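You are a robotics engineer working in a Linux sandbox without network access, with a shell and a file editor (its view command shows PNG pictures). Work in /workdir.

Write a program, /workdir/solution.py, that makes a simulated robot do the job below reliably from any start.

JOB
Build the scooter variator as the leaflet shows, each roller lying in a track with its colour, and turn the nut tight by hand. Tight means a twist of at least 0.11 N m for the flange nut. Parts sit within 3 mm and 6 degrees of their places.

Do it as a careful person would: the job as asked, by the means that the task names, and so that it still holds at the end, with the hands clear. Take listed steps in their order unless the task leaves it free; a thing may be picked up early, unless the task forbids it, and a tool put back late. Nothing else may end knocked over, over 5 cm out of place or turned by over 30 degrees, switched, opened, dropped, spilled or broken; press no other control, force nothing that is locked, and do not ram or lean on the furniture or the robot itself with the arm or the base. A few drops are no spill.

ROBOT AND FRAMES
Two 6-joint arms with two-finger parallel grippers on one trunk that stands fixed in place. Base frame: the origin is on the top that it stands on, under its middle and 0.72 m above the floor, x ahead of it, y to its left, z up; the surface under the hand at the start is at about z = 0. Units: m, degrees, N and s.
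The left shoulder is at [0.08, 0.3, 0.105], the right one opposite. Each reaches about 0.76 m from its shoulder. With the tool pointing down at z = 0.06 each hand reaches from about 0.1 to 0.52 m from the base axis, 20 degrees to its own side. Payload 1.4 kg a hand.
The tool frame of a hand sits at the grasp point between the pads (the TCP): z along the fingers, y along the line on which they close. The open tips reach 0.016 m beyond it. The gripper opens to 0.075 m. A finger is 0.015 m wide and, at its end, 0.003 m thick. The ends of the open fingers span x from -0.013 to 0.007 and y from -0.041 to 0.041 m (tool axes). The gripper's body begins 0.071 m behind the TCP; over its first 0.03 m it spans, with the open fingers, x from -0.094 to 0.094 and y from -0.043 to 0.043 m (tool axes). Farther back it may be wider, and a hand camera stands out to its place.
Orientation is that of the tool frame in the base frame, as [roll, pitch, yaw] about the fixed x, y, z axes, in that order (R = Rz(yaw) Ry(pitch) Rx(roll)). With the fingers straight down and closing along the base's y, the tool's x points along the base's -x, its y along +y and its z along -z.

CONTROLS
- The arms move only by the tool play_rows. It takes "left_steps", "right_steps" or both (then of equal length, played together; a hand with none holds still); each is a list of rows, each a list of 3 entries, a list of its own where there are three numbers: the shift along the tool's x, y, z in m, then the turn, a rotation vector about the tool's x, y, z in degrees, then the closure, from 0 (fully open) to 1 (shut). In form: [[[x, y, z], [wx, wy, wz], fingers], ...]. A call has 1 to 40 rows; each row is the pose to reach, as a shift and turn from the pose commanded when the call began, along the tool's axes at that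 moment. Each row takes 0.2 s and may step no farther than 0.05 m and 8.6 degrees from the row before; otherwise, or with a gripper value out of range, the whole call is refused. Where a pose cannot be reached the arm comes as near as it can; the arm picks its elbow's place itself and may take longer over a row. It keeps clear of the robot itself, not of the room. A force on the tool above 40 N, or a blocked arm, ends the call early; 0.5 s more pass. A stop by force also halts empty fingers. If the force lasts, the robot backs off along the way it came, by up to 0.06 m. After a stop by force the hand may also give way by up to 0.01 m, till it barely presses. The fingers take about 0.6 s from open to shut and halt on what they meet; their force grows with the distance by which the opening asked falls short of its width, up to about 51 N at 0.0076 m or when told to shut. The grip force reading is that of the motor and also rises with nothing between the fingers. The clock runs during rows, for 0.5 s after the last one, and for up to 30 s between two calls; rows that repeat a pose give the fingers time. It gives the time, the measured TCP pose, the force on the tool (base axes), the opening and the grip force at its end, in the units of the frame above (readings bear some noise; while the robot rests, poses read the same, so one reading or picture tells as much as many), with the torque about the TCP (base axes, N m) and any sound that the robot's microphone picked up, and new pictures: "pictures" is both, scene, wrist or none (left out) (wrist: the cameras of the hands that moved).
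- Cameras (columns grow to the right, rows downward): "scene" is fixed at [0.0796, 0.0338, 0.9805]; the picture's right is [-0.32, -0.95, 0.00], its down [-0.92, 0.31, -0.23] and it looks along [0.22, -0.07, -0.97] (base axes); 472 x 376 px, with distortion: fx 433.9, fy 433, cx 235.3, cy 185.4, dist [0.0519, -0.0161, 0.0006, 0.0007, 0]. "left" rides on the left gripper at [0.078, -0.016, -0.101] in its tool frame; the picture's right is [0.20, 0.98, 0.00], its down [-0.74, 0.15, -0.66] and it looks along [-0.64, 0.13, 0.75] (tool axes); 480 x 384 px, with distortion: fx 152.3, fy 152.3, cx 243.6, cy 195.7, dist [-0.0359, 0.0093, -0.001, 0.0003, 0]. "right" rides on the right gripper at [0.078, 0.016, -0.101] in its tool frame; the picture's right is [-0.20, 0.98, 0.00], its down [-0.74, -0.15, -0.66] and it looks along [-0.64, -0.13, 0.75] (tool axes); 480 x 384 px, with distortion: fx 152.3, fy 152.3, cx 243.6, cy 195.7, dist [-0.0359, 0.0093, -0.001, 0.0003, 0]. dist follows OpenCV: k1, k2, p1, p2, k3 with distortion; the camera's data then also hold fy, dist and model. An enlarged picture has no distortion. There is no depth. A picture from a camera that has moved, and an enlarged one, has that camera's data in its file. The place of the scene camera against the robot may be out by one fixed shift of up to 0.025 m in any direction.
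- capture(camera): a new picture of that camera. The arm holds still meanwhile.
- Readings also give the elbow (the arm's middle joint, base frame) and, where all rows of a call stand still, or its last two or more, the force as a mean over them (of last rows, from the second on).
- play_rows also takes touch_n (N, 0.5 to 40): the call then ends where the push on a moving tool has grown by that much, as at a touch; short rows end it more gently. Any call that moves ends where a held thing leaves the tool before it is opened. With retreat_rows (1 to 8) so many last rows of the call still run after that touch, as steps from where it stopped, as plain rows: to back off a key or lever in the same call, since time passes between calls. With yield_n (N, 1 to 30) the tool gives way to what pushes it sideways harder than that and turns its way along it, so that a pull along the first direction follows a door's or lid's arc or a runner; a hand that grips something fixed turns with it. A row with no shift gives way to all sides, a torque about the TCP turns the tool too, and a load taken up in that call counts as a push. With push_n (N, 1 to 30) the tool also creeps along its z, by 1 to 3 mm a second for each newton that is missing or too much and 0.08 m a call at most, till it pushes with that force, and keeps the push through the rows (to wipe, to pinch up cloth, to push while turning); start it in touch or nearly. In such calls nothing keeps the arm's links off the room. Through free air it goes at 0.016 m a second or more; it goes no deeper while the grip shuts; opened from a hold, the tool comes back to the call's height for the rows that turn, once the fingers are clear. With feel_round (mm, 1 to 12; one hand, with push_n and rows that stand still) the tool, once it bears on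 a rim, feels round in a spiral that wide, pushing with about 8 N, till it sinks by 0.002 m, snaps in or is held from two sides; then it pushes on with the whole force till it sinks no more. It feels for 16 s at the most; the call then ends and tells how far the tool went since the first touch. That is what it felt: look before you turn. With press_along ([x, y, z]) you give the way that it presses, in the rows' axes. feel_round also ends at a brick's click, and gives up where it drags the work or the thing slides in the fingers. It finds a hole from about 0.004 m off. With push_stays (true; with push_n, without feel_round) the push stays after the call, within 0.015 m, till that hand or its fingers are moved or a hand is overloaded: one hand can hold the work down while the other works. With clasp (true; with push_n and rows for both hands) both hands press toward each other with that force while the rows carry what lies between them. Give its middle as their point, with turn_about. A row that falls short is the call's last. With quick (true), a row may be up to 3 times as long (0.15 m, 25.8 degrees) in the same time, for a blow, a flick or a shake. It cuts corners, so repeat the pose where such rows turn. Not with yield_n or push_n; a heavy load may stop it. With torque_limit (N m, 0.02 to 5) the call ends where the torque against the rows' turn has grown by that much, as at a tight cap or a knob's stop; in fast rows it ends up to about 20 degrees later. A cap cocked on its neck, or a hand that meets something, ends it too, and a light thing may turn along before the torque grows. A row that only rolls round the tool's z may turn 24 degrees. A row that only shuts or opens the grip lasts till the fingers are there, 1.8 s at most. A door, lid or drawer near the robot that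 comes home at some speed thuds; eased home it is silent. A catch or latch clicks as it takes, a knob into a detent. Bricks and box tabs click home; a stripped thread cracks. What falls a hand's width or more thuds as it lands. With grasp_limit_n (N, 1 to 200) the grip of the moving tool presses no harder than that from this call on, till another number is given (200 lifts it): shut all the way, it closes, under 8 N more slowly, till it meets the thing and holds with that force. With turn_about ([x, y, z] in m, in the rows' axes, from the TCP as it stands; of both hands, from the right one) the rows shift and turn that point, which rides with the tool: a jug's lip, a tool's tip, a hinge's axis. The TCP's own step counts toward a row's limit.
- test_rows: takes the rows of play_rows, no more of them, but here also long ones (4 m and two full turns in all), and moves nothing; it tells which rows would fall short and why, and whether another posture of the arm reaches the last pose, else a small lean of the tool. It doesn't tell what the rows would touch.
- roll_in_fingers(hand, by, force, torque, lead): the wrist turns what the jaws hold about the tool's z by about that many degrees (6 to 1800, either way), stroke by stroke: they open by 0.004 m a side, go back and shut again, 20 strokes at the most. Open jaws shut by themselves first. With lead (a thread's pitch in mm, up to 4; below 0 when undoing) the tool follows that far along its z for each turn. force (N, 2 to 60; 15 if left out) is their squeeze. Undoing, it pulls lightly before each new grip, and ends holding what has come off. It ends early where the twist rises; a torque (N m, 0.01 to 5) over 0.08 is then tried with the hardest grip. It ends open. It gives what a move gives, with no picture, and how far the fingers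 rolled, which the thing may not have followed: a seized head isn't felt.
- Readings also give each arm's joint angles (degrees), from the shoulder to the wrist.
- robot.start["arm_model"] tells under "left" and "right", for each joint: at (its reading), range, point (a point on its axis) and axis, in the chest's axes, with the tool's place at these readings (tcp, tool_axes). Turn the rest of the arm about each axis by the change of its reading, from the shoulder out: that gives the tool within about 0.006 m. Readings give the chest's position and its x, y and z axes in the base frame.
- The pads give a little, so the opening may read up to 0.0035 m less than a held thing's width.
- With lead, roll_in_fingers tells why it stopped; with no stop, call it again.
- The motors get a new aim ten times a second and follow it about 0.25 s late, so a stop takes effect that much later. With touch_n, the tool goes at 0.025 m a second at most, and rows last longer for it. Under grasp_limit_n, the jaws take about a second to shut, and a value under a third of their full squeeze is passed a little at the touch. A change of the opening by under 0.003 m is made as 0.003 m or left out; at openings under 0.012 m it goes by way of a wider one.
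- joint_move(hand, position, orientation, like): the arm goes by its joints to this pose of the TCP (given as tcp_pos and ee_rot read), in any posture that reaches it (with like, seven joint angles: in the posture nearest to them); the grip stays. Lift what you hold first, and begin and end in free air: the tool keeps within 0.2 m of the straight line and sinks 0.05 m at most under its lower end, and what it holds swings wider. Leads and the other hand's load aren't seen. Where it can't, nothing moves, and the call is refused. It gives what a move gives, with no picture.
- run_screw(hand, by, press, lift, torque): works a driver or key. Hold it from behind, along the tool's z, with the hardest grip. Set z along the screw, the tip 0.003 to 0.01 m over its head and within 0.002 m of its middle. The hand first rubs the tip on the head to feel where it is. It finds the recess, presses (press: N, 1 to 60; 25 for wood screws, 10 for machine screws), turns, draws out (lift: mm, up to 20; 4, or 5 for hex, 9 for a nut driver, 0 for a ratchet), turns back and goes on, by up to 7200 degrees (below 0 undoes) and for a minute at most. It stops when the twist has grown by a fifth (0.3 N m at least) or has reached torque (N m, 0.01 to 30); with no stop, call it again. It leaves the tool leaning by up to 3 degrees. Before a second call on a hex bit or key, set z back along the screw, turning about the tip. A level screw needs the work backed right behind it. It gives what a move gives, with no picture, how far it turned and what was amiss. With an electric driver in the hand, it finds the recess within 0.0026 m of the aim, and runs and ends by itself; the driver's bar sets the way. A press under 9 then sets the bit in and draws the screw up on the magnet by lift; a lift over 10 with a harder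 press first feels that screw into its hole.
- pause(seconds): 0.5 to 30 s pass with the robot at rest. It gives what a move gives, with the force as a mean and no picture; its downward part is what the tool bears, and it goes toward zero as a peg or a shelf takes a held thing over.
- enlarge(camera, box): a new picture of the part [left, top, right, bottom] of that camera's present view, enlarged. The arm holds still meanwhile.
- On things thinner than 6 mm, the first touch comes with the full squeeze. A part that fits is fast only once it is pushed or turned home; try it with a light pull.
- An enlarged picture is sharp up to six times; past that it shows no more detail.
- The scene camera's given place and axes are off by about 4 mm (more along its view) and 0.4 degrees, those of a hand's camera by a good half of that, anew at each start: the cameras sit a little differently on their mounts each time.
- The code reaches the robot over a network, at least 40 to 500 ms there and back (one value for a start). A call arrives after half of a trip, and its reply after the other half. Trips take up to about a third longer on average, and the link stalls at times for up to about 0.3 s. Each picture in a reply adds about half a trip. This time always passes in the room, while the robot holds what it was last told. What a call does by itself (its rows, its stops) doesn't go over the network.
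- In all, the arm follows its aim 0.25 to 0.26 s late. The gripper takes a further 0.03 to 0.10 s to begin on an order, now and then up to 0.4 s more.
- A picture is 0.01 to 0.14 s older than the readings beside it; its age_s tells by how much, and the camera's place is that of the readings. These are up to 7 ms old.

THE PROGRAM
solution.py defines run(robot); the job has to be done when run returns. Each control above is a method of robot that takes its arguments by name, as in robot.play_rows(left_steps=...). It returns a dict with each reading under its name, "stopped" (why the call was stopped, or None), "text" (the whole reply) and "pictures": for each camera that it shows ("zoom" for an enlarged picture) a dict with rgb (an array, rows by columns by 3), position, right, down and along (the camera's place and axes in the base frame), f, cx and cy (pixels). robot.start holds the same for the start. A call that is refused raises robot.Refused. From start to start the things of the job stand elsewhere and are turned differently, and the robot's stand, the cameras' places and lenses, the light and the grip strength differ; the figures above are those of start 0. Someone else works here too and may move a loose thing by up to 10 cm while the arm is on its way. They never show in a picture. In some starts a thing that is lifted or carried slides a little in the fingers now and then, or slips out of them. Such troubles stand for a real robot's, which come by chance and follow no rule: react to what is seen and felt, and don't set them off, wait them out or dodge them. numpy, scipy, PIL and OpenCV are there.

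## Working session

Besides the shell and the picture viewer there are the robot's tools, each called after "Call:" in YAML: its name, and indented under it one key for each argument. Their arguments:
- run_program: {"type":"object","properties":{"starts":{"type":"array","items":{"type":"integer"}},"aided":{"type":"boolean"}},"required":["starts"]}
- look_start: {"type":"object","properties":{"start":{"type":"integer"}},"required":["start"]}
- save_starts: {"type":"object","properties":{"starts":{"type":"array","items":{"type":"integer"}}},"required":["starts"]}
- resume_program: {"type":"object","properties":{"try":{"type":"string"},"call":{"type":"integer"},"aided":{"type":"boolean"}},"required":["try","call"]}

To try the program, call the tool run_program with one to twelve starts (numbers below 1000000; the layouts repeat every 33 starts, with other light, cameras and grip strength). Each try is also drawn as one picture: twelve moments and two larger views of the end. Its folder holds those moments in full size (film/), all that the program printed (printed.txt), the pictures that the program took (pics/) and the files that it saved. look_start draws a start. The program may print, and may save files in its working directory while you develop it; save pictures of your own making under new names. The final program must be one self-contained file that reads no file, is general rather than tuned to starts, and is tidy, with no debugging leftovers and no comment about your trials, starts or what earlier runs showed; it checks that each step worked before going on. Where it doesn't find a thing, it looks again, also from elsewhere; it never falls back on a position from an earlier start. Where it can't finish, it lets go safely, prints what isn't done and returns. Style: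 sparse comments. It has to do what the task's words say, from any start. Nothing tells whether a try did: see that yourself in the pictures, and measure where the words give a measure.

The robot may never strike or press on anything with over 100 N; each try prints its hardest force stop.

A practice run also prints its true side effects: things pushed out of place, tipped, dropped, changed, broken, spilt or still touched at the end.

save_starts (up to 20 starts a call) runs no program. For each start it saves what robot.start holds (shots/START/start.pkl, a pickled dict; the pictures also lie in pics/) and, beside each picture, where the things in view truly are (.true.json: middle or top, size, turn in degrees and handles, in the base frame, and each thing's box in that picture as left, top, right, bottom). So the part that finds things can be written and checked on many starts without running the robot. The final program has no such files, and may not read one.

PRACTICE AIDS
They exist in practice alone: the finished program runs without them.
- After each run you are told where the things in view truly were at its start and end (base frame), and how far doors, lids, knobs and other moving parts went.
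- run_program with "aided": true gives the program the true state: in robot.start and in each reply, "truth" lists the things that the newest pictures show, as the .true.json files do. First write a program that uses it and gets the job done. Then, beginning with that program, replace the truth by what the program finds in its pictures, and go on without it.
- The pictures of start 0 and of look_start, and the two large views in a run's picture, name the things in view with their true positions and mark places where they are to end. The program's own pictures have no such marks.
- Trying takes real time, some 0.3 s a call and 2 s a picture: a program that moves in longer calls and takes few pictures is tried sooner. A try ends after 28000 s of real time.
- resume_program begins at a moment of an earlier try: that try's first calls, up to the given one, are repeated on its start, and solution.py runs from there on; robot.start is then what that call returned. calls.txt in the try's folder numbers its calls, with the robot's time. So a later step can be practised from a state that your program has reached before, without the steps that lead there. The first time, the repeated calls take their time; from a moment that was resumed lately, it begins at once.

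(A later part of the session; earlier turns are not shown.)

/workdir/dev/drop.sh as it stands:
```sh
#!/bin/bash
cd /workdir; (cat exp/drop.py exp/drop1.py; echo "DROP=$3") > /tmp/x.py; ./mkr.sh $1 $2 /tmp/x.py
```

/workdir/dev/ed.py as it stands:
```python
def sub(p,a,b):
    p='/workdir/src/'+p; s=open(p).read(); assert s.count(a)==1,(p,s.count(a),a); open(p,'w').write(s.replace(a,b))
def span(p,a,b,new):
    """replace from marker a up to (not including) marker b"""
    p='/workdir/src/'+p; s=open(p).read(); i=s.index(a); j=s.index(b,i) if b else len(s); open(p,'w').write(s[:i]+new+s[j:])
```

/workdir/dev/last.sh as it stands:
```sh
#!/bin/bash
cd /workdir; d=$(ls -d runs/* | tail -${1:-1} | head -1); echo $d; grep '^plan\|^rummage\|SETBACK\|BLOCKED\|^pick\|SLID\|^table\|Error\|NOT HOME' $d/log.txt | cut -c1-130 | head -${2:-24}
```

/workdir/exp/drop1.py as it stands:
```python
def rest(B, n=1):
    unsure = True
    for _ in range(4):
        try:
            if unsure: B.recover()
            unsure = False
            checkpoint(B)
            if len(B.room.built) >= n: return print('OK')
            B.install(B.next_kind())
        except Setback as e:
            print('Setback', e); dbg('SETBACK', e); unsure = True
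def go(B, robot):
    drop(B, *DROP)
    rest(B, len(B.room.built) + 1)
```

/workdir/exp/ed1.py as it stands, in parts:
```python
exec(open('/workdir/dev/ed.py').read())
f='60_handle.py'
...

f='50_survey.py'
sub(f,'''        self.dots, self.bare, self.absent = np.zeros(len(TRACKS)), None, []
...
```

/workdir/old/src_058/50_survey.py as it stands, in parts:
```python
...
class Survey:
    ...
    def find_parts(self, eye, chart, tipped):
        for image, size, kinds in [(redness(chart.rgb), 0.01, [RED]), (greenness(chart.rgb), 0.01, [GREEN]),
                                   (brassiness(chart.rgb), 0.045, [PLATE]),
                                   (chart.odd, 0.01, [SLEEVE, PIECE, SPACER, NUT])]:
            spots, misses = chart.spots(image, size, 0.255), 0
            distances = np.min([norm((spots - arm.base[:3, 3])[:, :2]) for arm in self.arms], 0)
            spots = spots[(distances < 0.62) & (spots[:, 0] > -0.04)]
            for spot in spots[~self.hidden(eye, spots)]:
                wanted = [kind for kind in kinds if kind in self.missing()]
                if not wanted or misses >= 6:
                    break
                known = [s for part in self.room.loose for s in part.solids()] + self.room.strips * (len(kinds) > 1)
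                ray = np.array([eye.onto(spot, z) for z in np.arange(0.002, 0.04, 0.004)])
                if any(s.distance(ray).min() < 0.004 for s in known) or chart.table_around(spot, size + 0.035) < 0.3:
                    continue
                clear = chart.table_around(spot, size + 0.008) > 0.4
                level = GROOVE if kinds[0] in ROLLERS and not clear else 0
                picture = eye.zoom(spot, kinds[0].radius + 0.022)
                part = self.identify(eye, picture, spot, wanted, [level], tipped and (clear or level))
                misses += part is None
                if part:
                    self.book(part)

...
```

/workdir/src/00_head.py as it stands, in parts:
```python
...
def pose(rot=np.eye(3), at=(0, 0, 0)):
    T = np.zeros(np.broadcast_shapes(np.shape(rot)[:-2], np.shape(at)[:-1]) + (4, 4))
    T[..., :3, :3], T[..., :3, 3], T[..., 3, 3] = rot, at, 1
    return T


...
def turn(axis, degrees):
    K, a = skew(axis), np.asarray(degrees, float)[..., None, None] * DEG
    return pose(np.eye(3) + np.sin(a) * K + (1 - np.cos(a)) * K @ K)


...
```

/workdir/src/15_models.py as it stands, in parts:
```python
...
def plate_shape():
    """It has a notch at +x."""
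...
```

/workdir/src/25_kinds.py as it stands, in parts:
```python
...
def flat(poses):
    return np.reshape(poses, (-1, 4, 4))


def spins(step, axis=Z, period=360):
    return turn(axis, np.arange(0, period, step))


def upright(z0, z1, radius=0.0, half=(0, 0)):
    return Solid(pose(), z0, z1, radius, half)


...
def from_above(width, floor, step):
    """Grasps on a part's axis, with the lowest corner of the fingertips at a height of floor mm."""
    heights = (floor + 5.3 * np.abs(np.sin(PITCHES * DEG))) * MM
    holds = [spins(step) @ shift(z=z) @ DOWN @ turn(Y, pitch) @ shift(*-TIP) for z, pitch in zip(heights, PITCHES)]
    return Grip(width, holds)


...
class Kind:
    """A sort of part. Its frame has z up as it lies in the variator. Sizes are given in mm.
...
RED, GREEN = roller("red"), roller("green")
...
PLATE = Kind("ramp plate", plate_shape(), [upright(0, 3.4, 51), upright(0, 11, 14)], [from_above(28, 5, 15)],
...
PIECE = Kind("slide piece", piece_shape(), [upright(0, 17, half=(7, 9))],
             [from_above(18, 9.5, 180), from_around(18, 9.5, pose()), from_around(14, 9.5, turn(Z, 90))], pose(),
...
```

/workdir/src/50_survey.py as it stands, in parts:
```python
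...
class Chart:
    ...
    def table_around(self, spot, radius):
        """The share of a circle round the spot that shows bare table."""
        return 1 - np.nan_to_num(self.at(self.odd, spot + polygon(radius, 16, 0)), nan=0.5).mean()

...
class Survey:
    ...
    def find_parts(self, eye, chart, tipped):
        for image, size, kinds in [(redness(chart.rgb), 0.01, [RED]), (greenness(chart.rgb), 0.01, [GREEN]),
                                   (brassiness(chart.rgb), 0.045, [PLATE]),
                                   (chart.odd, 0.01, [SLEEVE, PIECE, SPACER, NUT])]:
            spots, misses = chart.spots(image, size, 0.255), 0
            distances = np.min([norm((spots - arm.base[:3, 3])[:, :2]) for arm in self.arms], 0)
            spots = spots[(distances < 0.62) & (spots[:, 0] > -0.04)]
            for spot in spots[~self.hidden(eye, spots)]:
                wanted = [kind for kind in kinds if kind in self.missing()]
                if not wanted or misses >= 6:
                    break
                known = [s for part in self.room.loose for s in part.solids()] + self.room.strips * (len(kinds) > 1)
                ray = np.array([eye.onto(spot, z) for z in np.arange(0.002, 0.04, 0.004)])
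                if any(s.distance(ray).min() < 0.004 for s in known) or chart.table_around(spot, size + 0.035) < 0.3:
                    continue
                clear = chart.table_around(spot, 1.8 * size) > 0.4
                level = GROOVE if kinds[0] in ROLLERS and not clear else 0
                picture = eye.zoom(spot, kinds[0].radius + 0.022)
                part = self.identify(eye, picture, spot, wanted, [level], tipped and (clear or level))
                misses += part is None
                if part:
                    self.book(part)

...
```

Call:
resume_program:
  try: "035_start402"
  call: 381

```text
start 402: the program ran to its end; ended at 2492 s after 963 calls; force stops 0; side effects: none; picture: runs/059_start402/film.png
truly, at the start (base frame, m): long steel sleeve middle [0.24, 0.126, 0.019], turned 51.0 degrees; red roller middle [0.188, 0.3, 0.019], turned -175.0 degrees; red roller middle [0.193, 0.246, 0.019], turned -175.0 degrees; red roller middle [0.198, 0.191, 0.019], turned -175.0 degrees; green roller middle [0.406, 0.259, 0.019], turned -173.0 degrees; green roller middle [0.413, 0.205, 0.019], turned -173.0 degrees; green roller middle [0.42, 0.15, 0.019], turned -173.0 degrees; notched ramp plate middle [0.352, -0.374, 0.006], turned 65.0 degrees; white slide piece middle [0.412, 0.032, 0.009], turned -88.0 degrees; white slide piece middle [0.298, -0.264, 0.009], turned 32.0 degrees; white slide piece middle [0.169, -0.104, 0.009], turned -40.0 degrees; short black spacer middle [0.185, 0.009, 0.004], turned 150.0 degrees; flange nut middle [0.222, -0.255, 0.006], turned -44.0 degrees; grooved roller strip middle [0.413, 0.205, 0.006], turned -83.0 degrees; grooved roller strip middle [0.193, 0.246, 0.006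], turned -85.0 degrees; leaflet middle [0.576, 0.025, 0.133], turned -87.0 degrees
truly, at the end (base frame, m): long steel sleeve middle [0.295, 0.0, 0.043], turned 170.0 degrees; red roller middle [0.295, -0.025, 0.053], turned -90.0 degrees; red roller middle [0.273, 0.012, 0.053], turned 151.0 degrees; red roller middle [0.316, 0.012, 0.053], turned 30.0 degrees; green roller middle [0.274, -0.013, 0.053], turned -150.0 degrees; green roller middle [0.295, 0.024, 0.053], turned 90.0 degrees; green roller middle [0.317, -0.012, 0.053], turned 149.0 degrees; notched ramp plate middle [0.325, -0.25, 0.016], turned 72.0 degrees; white slide piece middle [0.412, 0.032, 0.009], turned -88.0 degrees; white slide piece middle [0.297, -0.28, 0.009], turned 38.0 degrees; white slide piece middle [0.169, -0.104, 0.009], turned -40.0 degrees; short black spacer middle [0.185, 0.009, 0.004], turned 150.0 degrees; flange nut middle [0.222, -0.255, 0.006], turned -44.0 degrees; grooved roller strip middle [0.193, 0.246, 0.006], turned -85.0 degrees; grooved roller strip middle [0.412, 0.205, 0.006], turned -82.0 degrees
Setback no ramp plate is to be seen
Setback no ramp plate is to be seen
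Setback no ramp plate is to be seen
Setback no ramp plate is to be seen
Setback no ramp plate is to be seen
Setback no ramp plate is to be seen
Setback no ramp plate is to be seen
Setback no ramp plate is to be seen
Setback no ramp plate is to be seen
Setback no ramp plate is to be seen
Setback no ramp plate is to be seen
Setback no ramp plate is to be seen
```

```bash
cd /workdir && dev/last.sh; grep '^ident.*plate\|^fit.*plate' $(ls -d runs/* | tail -1)/log.txt | head -12 | cut -c1-110
```

```text
runs/059_start402
rummage 0.30 559 [289.53   0.89  59.23] 4.255171867557713
SETBACK no ramp plate is to be seen
rummage 0.29 553 [289.53   0.77  59.19] 4.1448094703330485
SETBACK no ramp plate is to be seen
rummage 0.27 532 [288.45  -1.12  60.83] 1.1144096832500299
SETBACK no ramp plate is to be seen
rummage 0.28 535 [293.32  -1.04  59.16] 3.249278737101906
SETBACK no ramp plate is to be seen
rummage 0.30 561 [289.48   0.59  59.33] 4.181276326101577
SETBACK no ramp plate is to be seen
rummage 0.30 556 [289.5    0.51  59.28] 4.2678433777456855
SETBACK no ramp plate is to be seen
rummage 0.30 573 [289.36   0.48  59.37] 4.130732890904924
SETBACK no ramp plate is to be seen
rummage 0.30 571 [289.45   0.49  59.4 ] 4.138414901800385
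SETBACK no ramp plate is to be seen
rummage 0.27 513 [293.18  -2.94  58.81] 3.106207083954891
SETBACK no ramp plate is to be seen
rummage 0.28 536 [293.2   -1.2   59.21] 3.2923945706355475
SETBACK no ramp plate is to be seen
rummage 0.27 510 [289.27   0.39  58.83] 3.4487298858725106
SETBACK no ramp plate is to be seen
rummage 0.28 523 [293.07  -3.13  59.  ] 2.7646474741744393
SETBACK no ramp plate is to be seen
fit 0 ramp plate share 0.39 n 188 moved [ 1.13  0.87  2.19 -1.42  0.81  0.34]
fit 1 ramp plate share 0.48 n 230 moved [-0.58  0.15  1.53  0.23  3.04  3.26]
fit 3 ramp plate share 0.20 n 88 moved [ 0.35  2.3   2.45  0.99  1.62 -0.53]
fit 4 ramp plate share 0.30 n 131 moved [ 0.41  2.14  2.57  2.4   1.44 -0.15]
fit 5 ramp plate share 0.21 n 94 moved [ 0.17  2.42  3.44  0.28  1.13 -0.52]
fit 7 ramp plate share 0.24 n 110 moved [-0.07 -0.4   0.97 -2.93 -0.21 -1.14]
fit 8 ramp plate share 0.24 n 109 moved [-0.23 -0.35  0.    1.13  1.52  0.63]
fit 9 ramp plate share 0.23 n 101 moved [ 0.16  0.07 -1.25 -2.53  0.05 -1.01]
fit 11 ramp plate share 0.24 n 107 moved [ 0.54  0.03  1.45  1.2   0.5  -0.52]
fit 12 ramp plate share 0.23 n 99 moved [-0.29 -0.73  1.61  0.67  0.21 -0.79]
fit 13 ramp plate share 0.27 n 124 moved [ 1.34  0.14  1.12  0.65 -3.16  0.63]
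fit 19 ramp plate share 0.27 n 513 moved [ 0.09  0.04 -0.33  2.91  1.87  0.36]
```

```bash
cd /workdir && python - <<'E'
exec(open('dev/ed.py').read())
sub('25_kinds.py','''PLATE = Kind("ramp plate", plate_shape(), [upright(0, 3.4, 51), upright(0, 11, 14)], [from_above(28, 5, 15)],
             spins(120), [(pose(), 120)], 33)
''','''PROPPED = flat(turn(Y, [10, 20, 30])[:, None] @ spins(30, Z, 120))
PLATE = Kind("ramp plate", plate_shape(), [upright(0, 3.4, 51), upright(0, 11, 14)], [from_above(28, 5, 15)],
             spins(120), [(pose(), 120)] + [(tilt, 360) for tilt in PROPPED], 33)
''')
sub('50_survey.py','chart.table_around(spot, size + 0.008) > 0.4','chart.table_around(spot, 1.8 * size) > 0.4')
E
sed -i 's/for _ in range(12):/for _ in range(4):/' exp/drop1.py
dev/drop.sh 035_start402 381 315,-250,60,1
```

```text
-rw-r--r-- 1 agent agent 138269 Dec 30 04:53 solution.py
```

Call:
resume_program:
  try: "035_start402"
  call: 381

```text
start 402: the program ran to its end; ended at 611 s after 68 calls; force stops 0; side effects: none; picture: runs/060_start402/film.png
truly, at the start (base frame, m): long steel sleeve middle [0.24, 0.126, 0.019], turned 51.0 degrees; red roller middle [0.188, 0.3, 0.019], turned -175.0 degrees; red roller middle [0.193, 0.246, 0.019], turned -175.0 degrees; red roller middle [0.198, 0.191, 0.019], turned -175.0 degrees; green roller middle [0.406, 0.259, 0.019], turned -173.0 degrees; green roller middle [0.413, 0.205, 0.019], turned -173.0 degrees; green roller middle [0.42, 0.15, 0.019], turned -173.0 degrees; notched ramp plate middle [0.352, -0.374, 0.006], turned 65.0 degrees; white slide piece middle [0.412, 0.032, 0.009], turned -88.0 degrees; white slide piece middle [0.298, -0.264, 0.009], turned 32.0 degrees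; white slide piece middle [0.169, -0.104, 0.009], turned -40.0 degrees; short black spacer middle [0.185, 0.009, 0.004], turned 150.0 degrees; flange nut middle [0.222, -0.255, 0.006], turned -44.0 degrees; grooved roller strip middle [0.413, 0.205, 0.006], turned -83.0 degrees; grooved roller strip middle [0.193, 0.246, 0.006], turned -85.0 degrees; leaflet middle [0.576, 0.025, 0.133], turned -87.0 degrees
truly, at the end (base frame, m): notched ramp plate middle [0.295, 0.0, 0.068], turned 30.0 degrees; white slide piece middle [0.412, 0.032, 0.009], turned -88.0 degrees; white slide piece middle [0.296, -0.28, 0.009], turned 38.0 degrees; white slide piece middle [0.169, -0.104, 0.009], turned -40.0 degrees; short black spacer middle [0.185, 0.009, 0.004], turned 150.0 degrees; flange nut middle [0.222, -0.255, 0.006], turned -44.0 degrees; grooved roller strip middle [0.412, 0.205, 0.006], turned -82.0 degrees; leaflet middle [0.576, 0.025, 0.133], turned -87.0 degrees; grooved roller strip middle [0.193, 0.246, 0.006], turned -85.0 degrees
OK
```

```bash
cd /workdir && grep -v '^fit' $(ls -d runs/* | tail -1)/log.txt | head -30 | cut -c1-130
```

```text
ident scene ramp plate 0.95 contrast 0.96 tilt 10.0 [ 321.84 -252.9    12.69]
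CHECK calls 388 built 7 cpu 4
plan ramp plate 1.3 right lean 0.0 tilt 10.0
table ramp plate 0.84/171 0.84/145
   moved [ 2.64 -0.82  0.36 -0.01  0.01  0.08] contrast 0.94 tilt 10.0 [ 322.14 -250.13   12.69]
table ramp plate 0.79/146 0.79/124
   moved [-0.27 -0.84  0.1   0.   -0.01 -0.04] contrast 0.92 tilt 10.0 [ 323.03 -250.22   12.69]
pick ramp plate right short 2.6 [ 0.09 -0.11 -2.59 -0.05 -0.28  0.1 ]
load ramp plate 0.78 294 raw [ 2.33 -0.05 -3.46 -0.04  1.53 -0.2 ] w 26.7
load ramp plate 0.78 294 raw [ 0.31 -0.01 -0.42 -0.01 -0.13  0.01] w 26.7
CHECK calls 407 built 7 cpu 13
load ramp plate 0.77 289 raw [ 0.32 -0.   -0.45 -0.04 -0.06 -0.01] w 26.7
aim ramp plate [-0.26  0.79 -1.41] [ 0.52  0.72 -0.01] [ 51.  23. -14.  73.   8.  51.]
load ramp plate 0.77 290 raw [ 0.25  0.05 -0.42 -0.08 -0.01 -0.06] w 26.7
aim ramp plate [ 0.5   0.71 -1.74] [ 0.64  0.52 -0.14] [ 51.  23. -14.  72.   9.  51.]
load ramp plate 0.78 294 raw [ 0.22  0.04 -0.4  -0.07 -0.07 -0.07] w 26.7
aim ramp plate [ 0.03  0.13 -0.38] [ 0.54  0.36 -0.15] [ 51.  23. -13.  72.   9.  51.]
entered ramp plate -0.1 [  0.05   0.27 -26.9 ] [ -0.43  -1.07 -29.35]
lowered ramp plate 1.8 [-0.05 -0.13  1.16] [-0.12 -0.05 19.37]
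seated ramp plate 0.81 330 [ 0.06 -0.03 -0.31 -0.06 -0.04  0.26] [ 0.06  0.03 61.69] tilt 0.1
CHECK calls 449 built 8 cpu 19
```

```bash
cd /workdir && python dev/clean.py && wc -l solution.py && sed -n 1,420p solution.py
```

```text
unused globals set()
unused attributes set()
2003 lines
2003 solution.py
"""Builds a scooter variator: sleeve, rollers, ramp plate, slide pieces, spacer and nut."""
from contextlib import suppress

import cv2
import numpy as np
from scipy.spatial import ConvexHull
from scipy.spatial.transform import Rotation

MM = 1e-3
DEG = np.pi / 180
X, Y, Z = np.eye(3)


class Trouble(Exception):
    """The job can't go on; the message says why."""


class Setback(Trouble):
    """A step did not work and may be tried again."""


# ---------------------------------------------------------------- rigid motion

def pose(rot=np.eye(3), at=(0, 0, 0)):
    T = np.zeros(np.broadcast_shapes(np.shape(rot)[:-2], np.shape(at)[:-1]) + (4, 4))
    T[..., :3, :3], T[..., :3, 3], T[..., 3, 3] = rot, at, 1
    return T


def shift(x=0.0, y=0.0, z=0.0):
    return pose(at=(x, y, z))


def rotation(vector):
    return cv2.Rodrigues(np.array(vector, float))[0]


def turn(axis, degrees):
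    K, a = skew(axis), np.asarray(degrees, float)[..., None, None] * DEG
    return pose(np.eye(3) + np.sin(a) * K + (1 - np.cos(a)) * K @ K)


def rotvec(rot):
    return Rotation.from_matrix(rot[:3, :3]).as_rotvec()


def inverse(T):
    return np.linalg.inv(T)


def apply(T, points):
    """Takes one pose with any points, or a stack of poses with a list of points."""
    moved = np.asarray(points) @ np.swapaxes(T[..., :3, :3], -1, -2)
    return moved + (T[:3, 3] if T.ndim == 2 else T[..., None, :3, 3])


def motion(step):
    return pose(rotation(step[3:]), step[:3])


def between(A, B):
    """The step, in A's axes, that leads from A to B."""
    D = inverse(A) @ B
    return np.r_[D[:3, 3], rotvec(D)]


def skew(v):
    return np.array([[0, -v[2], v[1]], [v[2], 0, -v[0]], [-v[1], v[0], 0]])


def adjoint(T):
    """Carries a small step from the frame T to the frame that T is given in."""
    R = T[:3, :3]
    return np.block([[R, skew(T[:3, 3]) @ R], [np.zeros((3, 3)), R]])


def norm(v):
    return np.linalg.norm(v, axis=-1)


def unit(v):
    return v / np.maximum(norm(v), 1e-12)[..., None]


def heading(v):
    return np.arctan2(v[..., 1], v[..., 0]) / DEG


def wrap(degrees, period=360):
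    return (degrees + period / 2) % period - period / 2


def spread(mm, degrees):
    """A covariance of a pose from its standard deviations."""
    return np.diag(np.r_[np.ones(3) * mm * MM, np.ones(3) * degrees * DEG] ** 2)


def rigid(columns):
    U, _, V = np.linalg.svd(np.array(columns, float).T)
    return U @ V


# ---------------------------------------------------------------- shapes

def polygon(radius, sides, z, start=0.0):
    a = (start + np.arange(sides) * 360 / sides) * DEG
    return np.c_[radius * np.cos(a), radius * np.sin(a), np.full(sides, z)]


def rectangle(x0, x1, y, z):
    return np.array([[x0, -y, z], [x1, -y, z], [x1, y, z], [x0, y, z]], float)


def lattice(n, step):
    return np.insert(np.mgrid[-n:n + 1, -n:n + 1].reshape(2, -1).T * step, 2, 0, 1)


class Shape:
    """The edges that a thing shows and the solids that hide them. Sizes are given in mm."""

    def __init__(self, step):
        self.step, self.frame = step, pose()
        self.points, self.tangents = np.zeros((0, 3)), np.zeros((0, 3))
        self.barrels, self.hulls, self.tubes = [], [], []

    def _add(self, points, tangents):
        self.points = np.vstack([self.points, apply(self.frame, points * MM)])
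        self.tangents = np.vstack([self.tangents, unit(tangents) @ self.frame[:3, :3].T])

    def _samples(self, length):
        n = max(1, int(length / self.step))
        return (np.arange(n) + 0.5) / n

    def line(self, *corners):
        for a, b in zip(np.array(corners[:-1], float), np.array(corners[1:], float)):
            t = 0.06 + 0.88 * self._samples(norm(b - a))
            self._add(a + t[:, None] * (b - a), np.tile(b - a, (len(t), 1)))

    def loop(self, corners):
        self.line(*corners, corners[0])

    def ring(self, radius, z, start=0, end=360):
        a = (start + (end - start) * self._samples(radius * (end - start) * DEG)) * DEG
        self._add(np.c_[radius * np.cos(a), radius * np.sin(a), 0 * a + z], np.c_[-np.sin(a), np.cos(a), 0 * a])

    def barrel(self, radius, z0, z1):
        self.barrels.append((self.frame, radius * MM, (z0 + (z1 - z0) * self._samples(z1 - z0)) * MM))

    def hull(self, *corners):
        planes = ConvexHull(apply(self.frame, np.vstack(corners) * MM)).equations
        self.hulls.append(np.unique(planes.round(7), axis=0))

    def tube(self, inner, outer, z0, z1):
        self.tubes.append((inverse(self.frame), np.array([inner, outer, z0, z1]) * MM))

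    def edges(self, eye):
        points, tangents = [self.points], [self.tangents]
        for frame, radius, heights in self.barrels:
            e = apply(inverse(frame), eye)
            half = np.arccos(min(1, radius / max(norm(e[:2]), 1e-6)))
            for a in np.arctan2(e[1], e[0]) + np.array([-half, half]):
                points.append(apply(frame, heights[:, None] * Z + [radius * np.cos(a), radius * np.sin(a), 0]))
                tangents.append(np.tile(frame[:3, 2], (len(heights), 1)))
        return np.vstack(points), np.vstack(tangents)

    def hides(self, eye, points, grow):
        """Which of the points the solids, grown by so much, hide from the eye."""
        hidden = np.zeros(len(points), bool)
        for planes in self.hulls:
            near = planes[:, :3] @ eye + planes[:, 3] - grow
            rise = (points - eye) @ planes[:, :3].T
            t = -near / np.where(np.abs(rise) < 1e-12, 1e-12, rise)
            hidden |= np.where(rise < 0, t, 0).max(1).clip(0) < np.where(rise < 0, 1, t).min(1).clip(None, 1)
        for back, (inner, outer, z0, z1) in self.tubes:
            e = apply(back, eye)
            d = apply(back, points) - e
            t = np.sort((np.array([z0 - grow, z1 + grow]) - e[2]) / (d[:, 2:] + 1e-12), 1).clip(0, 1)
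            closest = (-(d[:, :2] @ e[:2]) / (norm(d[:, :2]) ** 2 + 1e-12)).clip(t[:, 0], t[:, 1])
            r = [norm(e[:2] + s[:, None] * d[:, :2]) for s in (t[:, 0], t[:, 1], closest)]
            hidden |= (t[:, 1] > t[:, 0]) & (r[2] < outer + grow) & (np.maximum(r[0], r[1]) > inner - grow)
        return hidden


class Solid:
    """An obstacle: a prism whose plan is a rectangle with a round margin, or only its wall. Sizes in mm."""

    def __init__(self, T, z0, z1, radius=0.0, half=(0, 0), wall=None):
        self.pose, self.back, self.sizes = T, inverse(T), (z0, z1, radius, half, wall)

    def moved(self, T):
        return Solid(T @ self.pose, *self.sizes)

    def distance(self, points):
        z0, z1, radius, half, wall = self.sizes
        p = apply(self.back, points) / MM
        x, y = np.abs(p[..., 0]) - half[0], np.abs(p[..., 1]) - half[1]
        side = np.hypot(x.clip(0), y.clip(0)) + np.maximum(x, y).clip(None, 0) - radius
        if wall:
            side = np.maximum(side, -side - wall)
        end = np.maximum(z0 - p[..., 2], p[..., 2] - z1)
        return (np.hypot(side.clip(0), end.clip(0)) + np.maximum(side, end).clip(None, 0)) * MM


# ---------------------------------------------------------------- models, sizes in mm

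TRACKS = 30 + 60 * np.arange(6)
FINS = 60 + 120 * np.arange(3)
BASE_TOP, RIB_TOP, PLATE_TOP, SHAFT_TOP = np.array([6, 52.2, 65.4, 95.1]) * MM


def fixture_shape():
    """The pulley half, clamped on its base plate around the shaft."""
    s = Shape(2)

    def bolt(x, y, top):
        s.frame = shift(x * MM, y * MM)
        s.loop(polygon(5.45, 6, top))
        s.ring(6.38, top - 5.35)
        s.hull(polygon(5.45, 6, top), polygon(5.45, 6, top - 5.35))

    for radius, z in (52.43, 58.04), (56, 57.2), (56, 36.9), (11.54, 50.2), (14.97, 49.55), (4.75, 95.1):
        s.ring(radius, z)
    for sizes in [(52.43, 56, 37, 57.2), (0, 56, 37, 42.5), (11.54, 15, 42, 49.7),
                  (0, 7, 42, 74), (0, 5.9, 74, 94), (0, 4.7, 90, 95.1)]:
        s.tube(*sizes)
    s.barrel(6.96, 53, 73)
    s.barrel(5.96, 77, 92)
    s.loop(rectangle(-80, 80, 80, 6))
    s.hull(rectangle(-80, 80, 80, 6), rectangle(-80, 80, 80, 0))
    for x, y, _ in rectangle(-69.06, 69.06, 69.06, 0):
        bolt(x, y, 13)
    for a in TRACKS:
        s.frame = turn(Z, a)
        s.line((27.05, -7.58, 43.2), (27.05, 7.58, 43.2))
        s.line((44, -7.58, 51), (52.08, -7.58, 54.7), (52.08, 7.58, 54.7), (44, 7.58, 51))
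        s.hull(rectangle(27.05, 52.08, 7.58, 43.2), rectangle(52, 52.08, 7.58, 54.7))
        for side in -1, 1:
            s.line((20, side * 9.14, 52.2), (50, side * 9.14, 52.2))
            s.line((20, side * 10.3, 52.1), (50, side * 10.3, 52.1))
            section = (8, 42), (8, 49.7), (9.14, 52.2), (10.3, 52.1), (10.3, 42)
            s.hull([(r, side * y, z) for r in (18, 51) for y, z in section])
        s.frame = s.frame @ shift(44 * MM, 0, 51 * MM) @ turn(Y, -24.7)
        s.ring(4.06, 0)
    for a in FINS:
        s.frame = turn(Z, a)
        inner, outer = 42.03, 52.63
        for y in -2, 2:
            s.line((inner, y, 51), (inner, y, 67.05), (outer, y, 67.05), (outer, y, 51))
            s.line((inner, y, 67.05), (inner, 0.34 * y, 70.2), (outer, 0.34 * y, 70.2), (outer, y, 67.05))
        s.hull(rectangle(inner, outer, 2, 42), rectangle(inner, outer, 2, 67.05), rectangle(inner, outer, 0.68, 70.2))
        s.frame = turn(Z, a + 30)
        s.loop(rectangle(53.2, 69.1, 6.6, 61.75))
        s.hull(rectangle(53.2, 69.1, 6.6, 61.75), rectangle(53.2, 69.1, 6.6, 58))
        s.hull(rectangle(59, 69.1, 7, 58), rectangle(59, 69.1, 7, 6))
        bolt(*apply(s.frame, [63.1, 0, 0])[:2], 67.8)
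    return s


def fixture_solids():
    solids = [Solid(pose(), 0, 6, half=(80, 80)), Solid(pose(), 0, 52.2, 56), Solid(pose(), 0, 58, 56, wall=3.6),
              Solid(pose(), 0, 74, 7), Solid(pose(), 0, 95.1, 6)]
    solids += [Solid(shift(*corner * MM), 0, 13, 6.4) for corner in rectangle(-69, 69, 69, 0)]
    for a in FINS:
        post = turn(Z, a + 30) @ shift(62 * MM)
        solids += [Solid(turn(Z, a) @ shift(47.3 * MM), 0, 70.2, half=(5.3, 2)),
                   Solid(post, 0, 62, half=(8.5, 7)), Solid(post, 0, 68, 7)]
    return solids


def finger_corners(side, opening):
    """Front and back edges of a finger, inside and outside, from the tip up: 4 x 4 points in mm."""
    levels = [(16, -4, 0, 3.1), (6, -14.5, 0.15, 4.9), (-10.45, -29, 1, 7.95), (-40, -57, 2.7, 19.9)]
    points = [[(6.5, inner, z), (6.5, outer, z), (back, inner + 2.5, z), (back, inner, z)]
              for z, back, inner, outer in levels]
    return (np.array(points) + Y * opening / MM / 2) * [1, side, 1]


def finger_shape(opening):
    s = Shape(1)
    for side in -1, 1:
        c = finger_corners(side, opening)
        s.line(*c[[0, 2, 3], 1])
        s.line(*c[1:, 3])
        s.line(c[0, 0], c[0, 1])
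        s.hull(*c[:3])
        s.hull(*c[2:], c[3] + 1.2 * (c[3] - c[2]))
    return s


def ring_shape(inner, outer, height, bevel):
    s = Shape(1)
    for z in 0.8, height - 0.8:
        s.ring(inner, z)
    for z in bevel, height - bevel:
        s.ring(outer, z)
    s.barrel(outer, 1.5, height - 1.5)
    s.tube(inner, outer, bevel, height - bevel)
    return s


def roller_shape():
    """Its axis is y and its origin is its middle."""
    s = Shape(1)
    s.frame = turn(X, 90)
    for side in -1, 1:
        s.ring(8.96, side * 6.1)
        s.ring(8, side * 7)
        s.ring(6.4, side * 7)
    s.barrel(8.96, -6, 6)
    s.tube(0, 8.96, -6.1, 6.1)
    s.tube(0, 8, -7, 7)
    return s


def plate_shape():
    """It has a notch at +x."""
    s = Shape(2)
    for radius, z in (13.63, 11.15), (7.03, 11.15), (14, 3.15):
        s.ring(radius, z)
    s.tube(7.03, 13.63, 3, 11.15)
    s.tube(7.03, 36.5, 0, 3.1)
    a = np.linspace(7.86, 112.14, 7) * DEG
    rim = np.c_[50.65 * np.cos(a), 50.65 * np.sin(a), 0 * a + 3.15]
    for notch in 0, 120, 240:
        s.frame = turn(Z, notch)
        s.line(rim[0] * [1, -1, 1], (36.55, -6.92, 3.15), (37.15, 0, 3.15), (36.55, 6.92, 3.15), *rim)
        s.hull(rim, rim * [1, 1, 0], [(12, 7, 3.1), (0, 14, 3.1)])
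        for rib in 30, 90:
            s.frame = turn(Z, notch + rib)
            s.loop(rectangle(16.8, 45.45, 4.4, 3.4))
    return s


def piece_shape():
    """Its slot opens toward +x."""
    def outline(back, front, half, slot, z):
        corners = [(back, half), (front, half), (front, slot), (-1.57, slot)]
        return np.array([(x, -y, z) for x, y in corners] + [(x, y, z) for x, y in corners[::-1]])

    s = Shape(1)
    top, chin = outline(-7, 7, 9.03, 2.46, 17), outline(-7, 7, 9.03, 2.46, 7.5)
    neck, knee = outline(-5.43, 7, 6.75, 2.46, 7.5), outline(-5.43, 7, 6.75, 2.46, 3.3)
    foot = outline(-4.1, 7, 5.15, 3.7, 0)
    s.loop(top)
    for level in chin, foot:
        s.line(*level[5:], *level[:3])
    for i in 0, 1, 2, 5, 6, 7:
        s.line(top[i], chin[i])
        s.line(neck[i], knee[i], foot[i])
    for block in [0, 1, 2, 3], [4, 5, 6, 7], [0, 3, 4, 7]:
        s.hull(top[block], chin[block])
        s.hull(neck[block], knee[block], foot[block])
    return s


def nut_shape():
    """Two of its flats face along y."""
    s = Shape(1)
    shoulder, root = polygon(9.85, 6, 10.85), polygon(9.85, 6, 2.45)
    for corners in polygon(6.38, 6, 12), shoulder, root:
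        s.loop(corners)
    for a, b in zip(shoulder, root):
        s.line(a, b)
    s.ring(12, 1.9)
    s.ring(6.4, 0)
    s.hull(root, shoulder, polygon(8.6, 6, 12))
    s.tube(0, 12, 0, 1.9)
    return s


# ---------------------------------------------------------------- pictures

class Picture:
    """An undistorted picture. Points are given in its camera's frame."""

    def __init__(self, data):
        self.focal = np.array([data["f"], data.get("fy", data["f"])], float)
        self.centre = np.array([data["cx"], data["cy"]], float)
        self.stated = pose(rigid([data["right"], data["down"], data["along"]]), data["position"])
        rgb = np.ascontiguousarray(data["rgb"], np.uint8)
        if data.get("dist") is not None:
            K = np.array([[self.focal[0], 0, self.centre[0]], [0, self.focal[1], self.centre[1]], [0, 0, 1]])
            dist = np.array(data["dist"], float)
            grid = cv2.initUndistortRectifyMap(K, dist, None, K, rgb.shape[1::-1], cv2.CV_32FC1)
            rgb = cv2.remap(rgb, *grid, cv2.INTER_CUBIC, borderMode=cv2.BORDER_REPLICATE)
        self.size = np.array(rgb.shape[1::-1])
        self.rgb = cv2.GaussianBlur(rgb.astype(np.float32), (0, 0), 0.8)
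        self.slopes = [cv2.Sobel(self.rgb, -1, 1 - i, i, scale=1 / 8) for i in (0, 1)]
        self.grain = max(0.25, float(np.percentile(norm(self.slopes[0]), 40)))
        self.channels = {}

    def project(self, points):
        return points[..., :2] / np.maximum(points[..., 2:], 1e-4) * self.focal + self.centre

    def rays(self, pixels):
        xy = (np.asarray(pixels, float) - self.centre) / self.focal
        return np.concatenate([xy, np.ones_like(xy[..., :1])], -1)

    def inside(self, pixels, margin=3):
        return ((pixels > margin) & (pixels < self.size - 1 - margin)).all(-1)

    @staticmethod
    def sample(image, pixels):
        grid = pixels.reshape(len(pixels), -1, 2).astype(np.float32)
        values = cv2.remap(image, grid[..., 0], grid[..., 1], cv2.INTER_LINEAR, borderMode=cv2.BORDER_REPLICATE)
        return values.reshape(pixels.shape[:-1] + image.shape[2:])

    def colours(self, points):
        return self.sample(self.rgb, self.project(points))

    def channel(self, k):
        """Half-size map of how well edges with the k-th of eight directions show."""
        if k not in self.channels:
            c, s = np.cos(k * np.pi / 8), np.sin(k * np.pi / 8)
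            gx, gy = self.slopes
            clear = norm(gx * c + gy * s) - 1.5 * norm(gx * s - gy * c) - 1.5 * self.grain
            clear = np.clip(clear / (5 * self.grain), 0, 1).astype(np.float32)
            self.channels[k] = cv2.GaussianBlur(cv2.dilate(clear, np.ones((3, 3))), (0, 0), 1.5)[::2, ::2]
        return self.channels[k]
```

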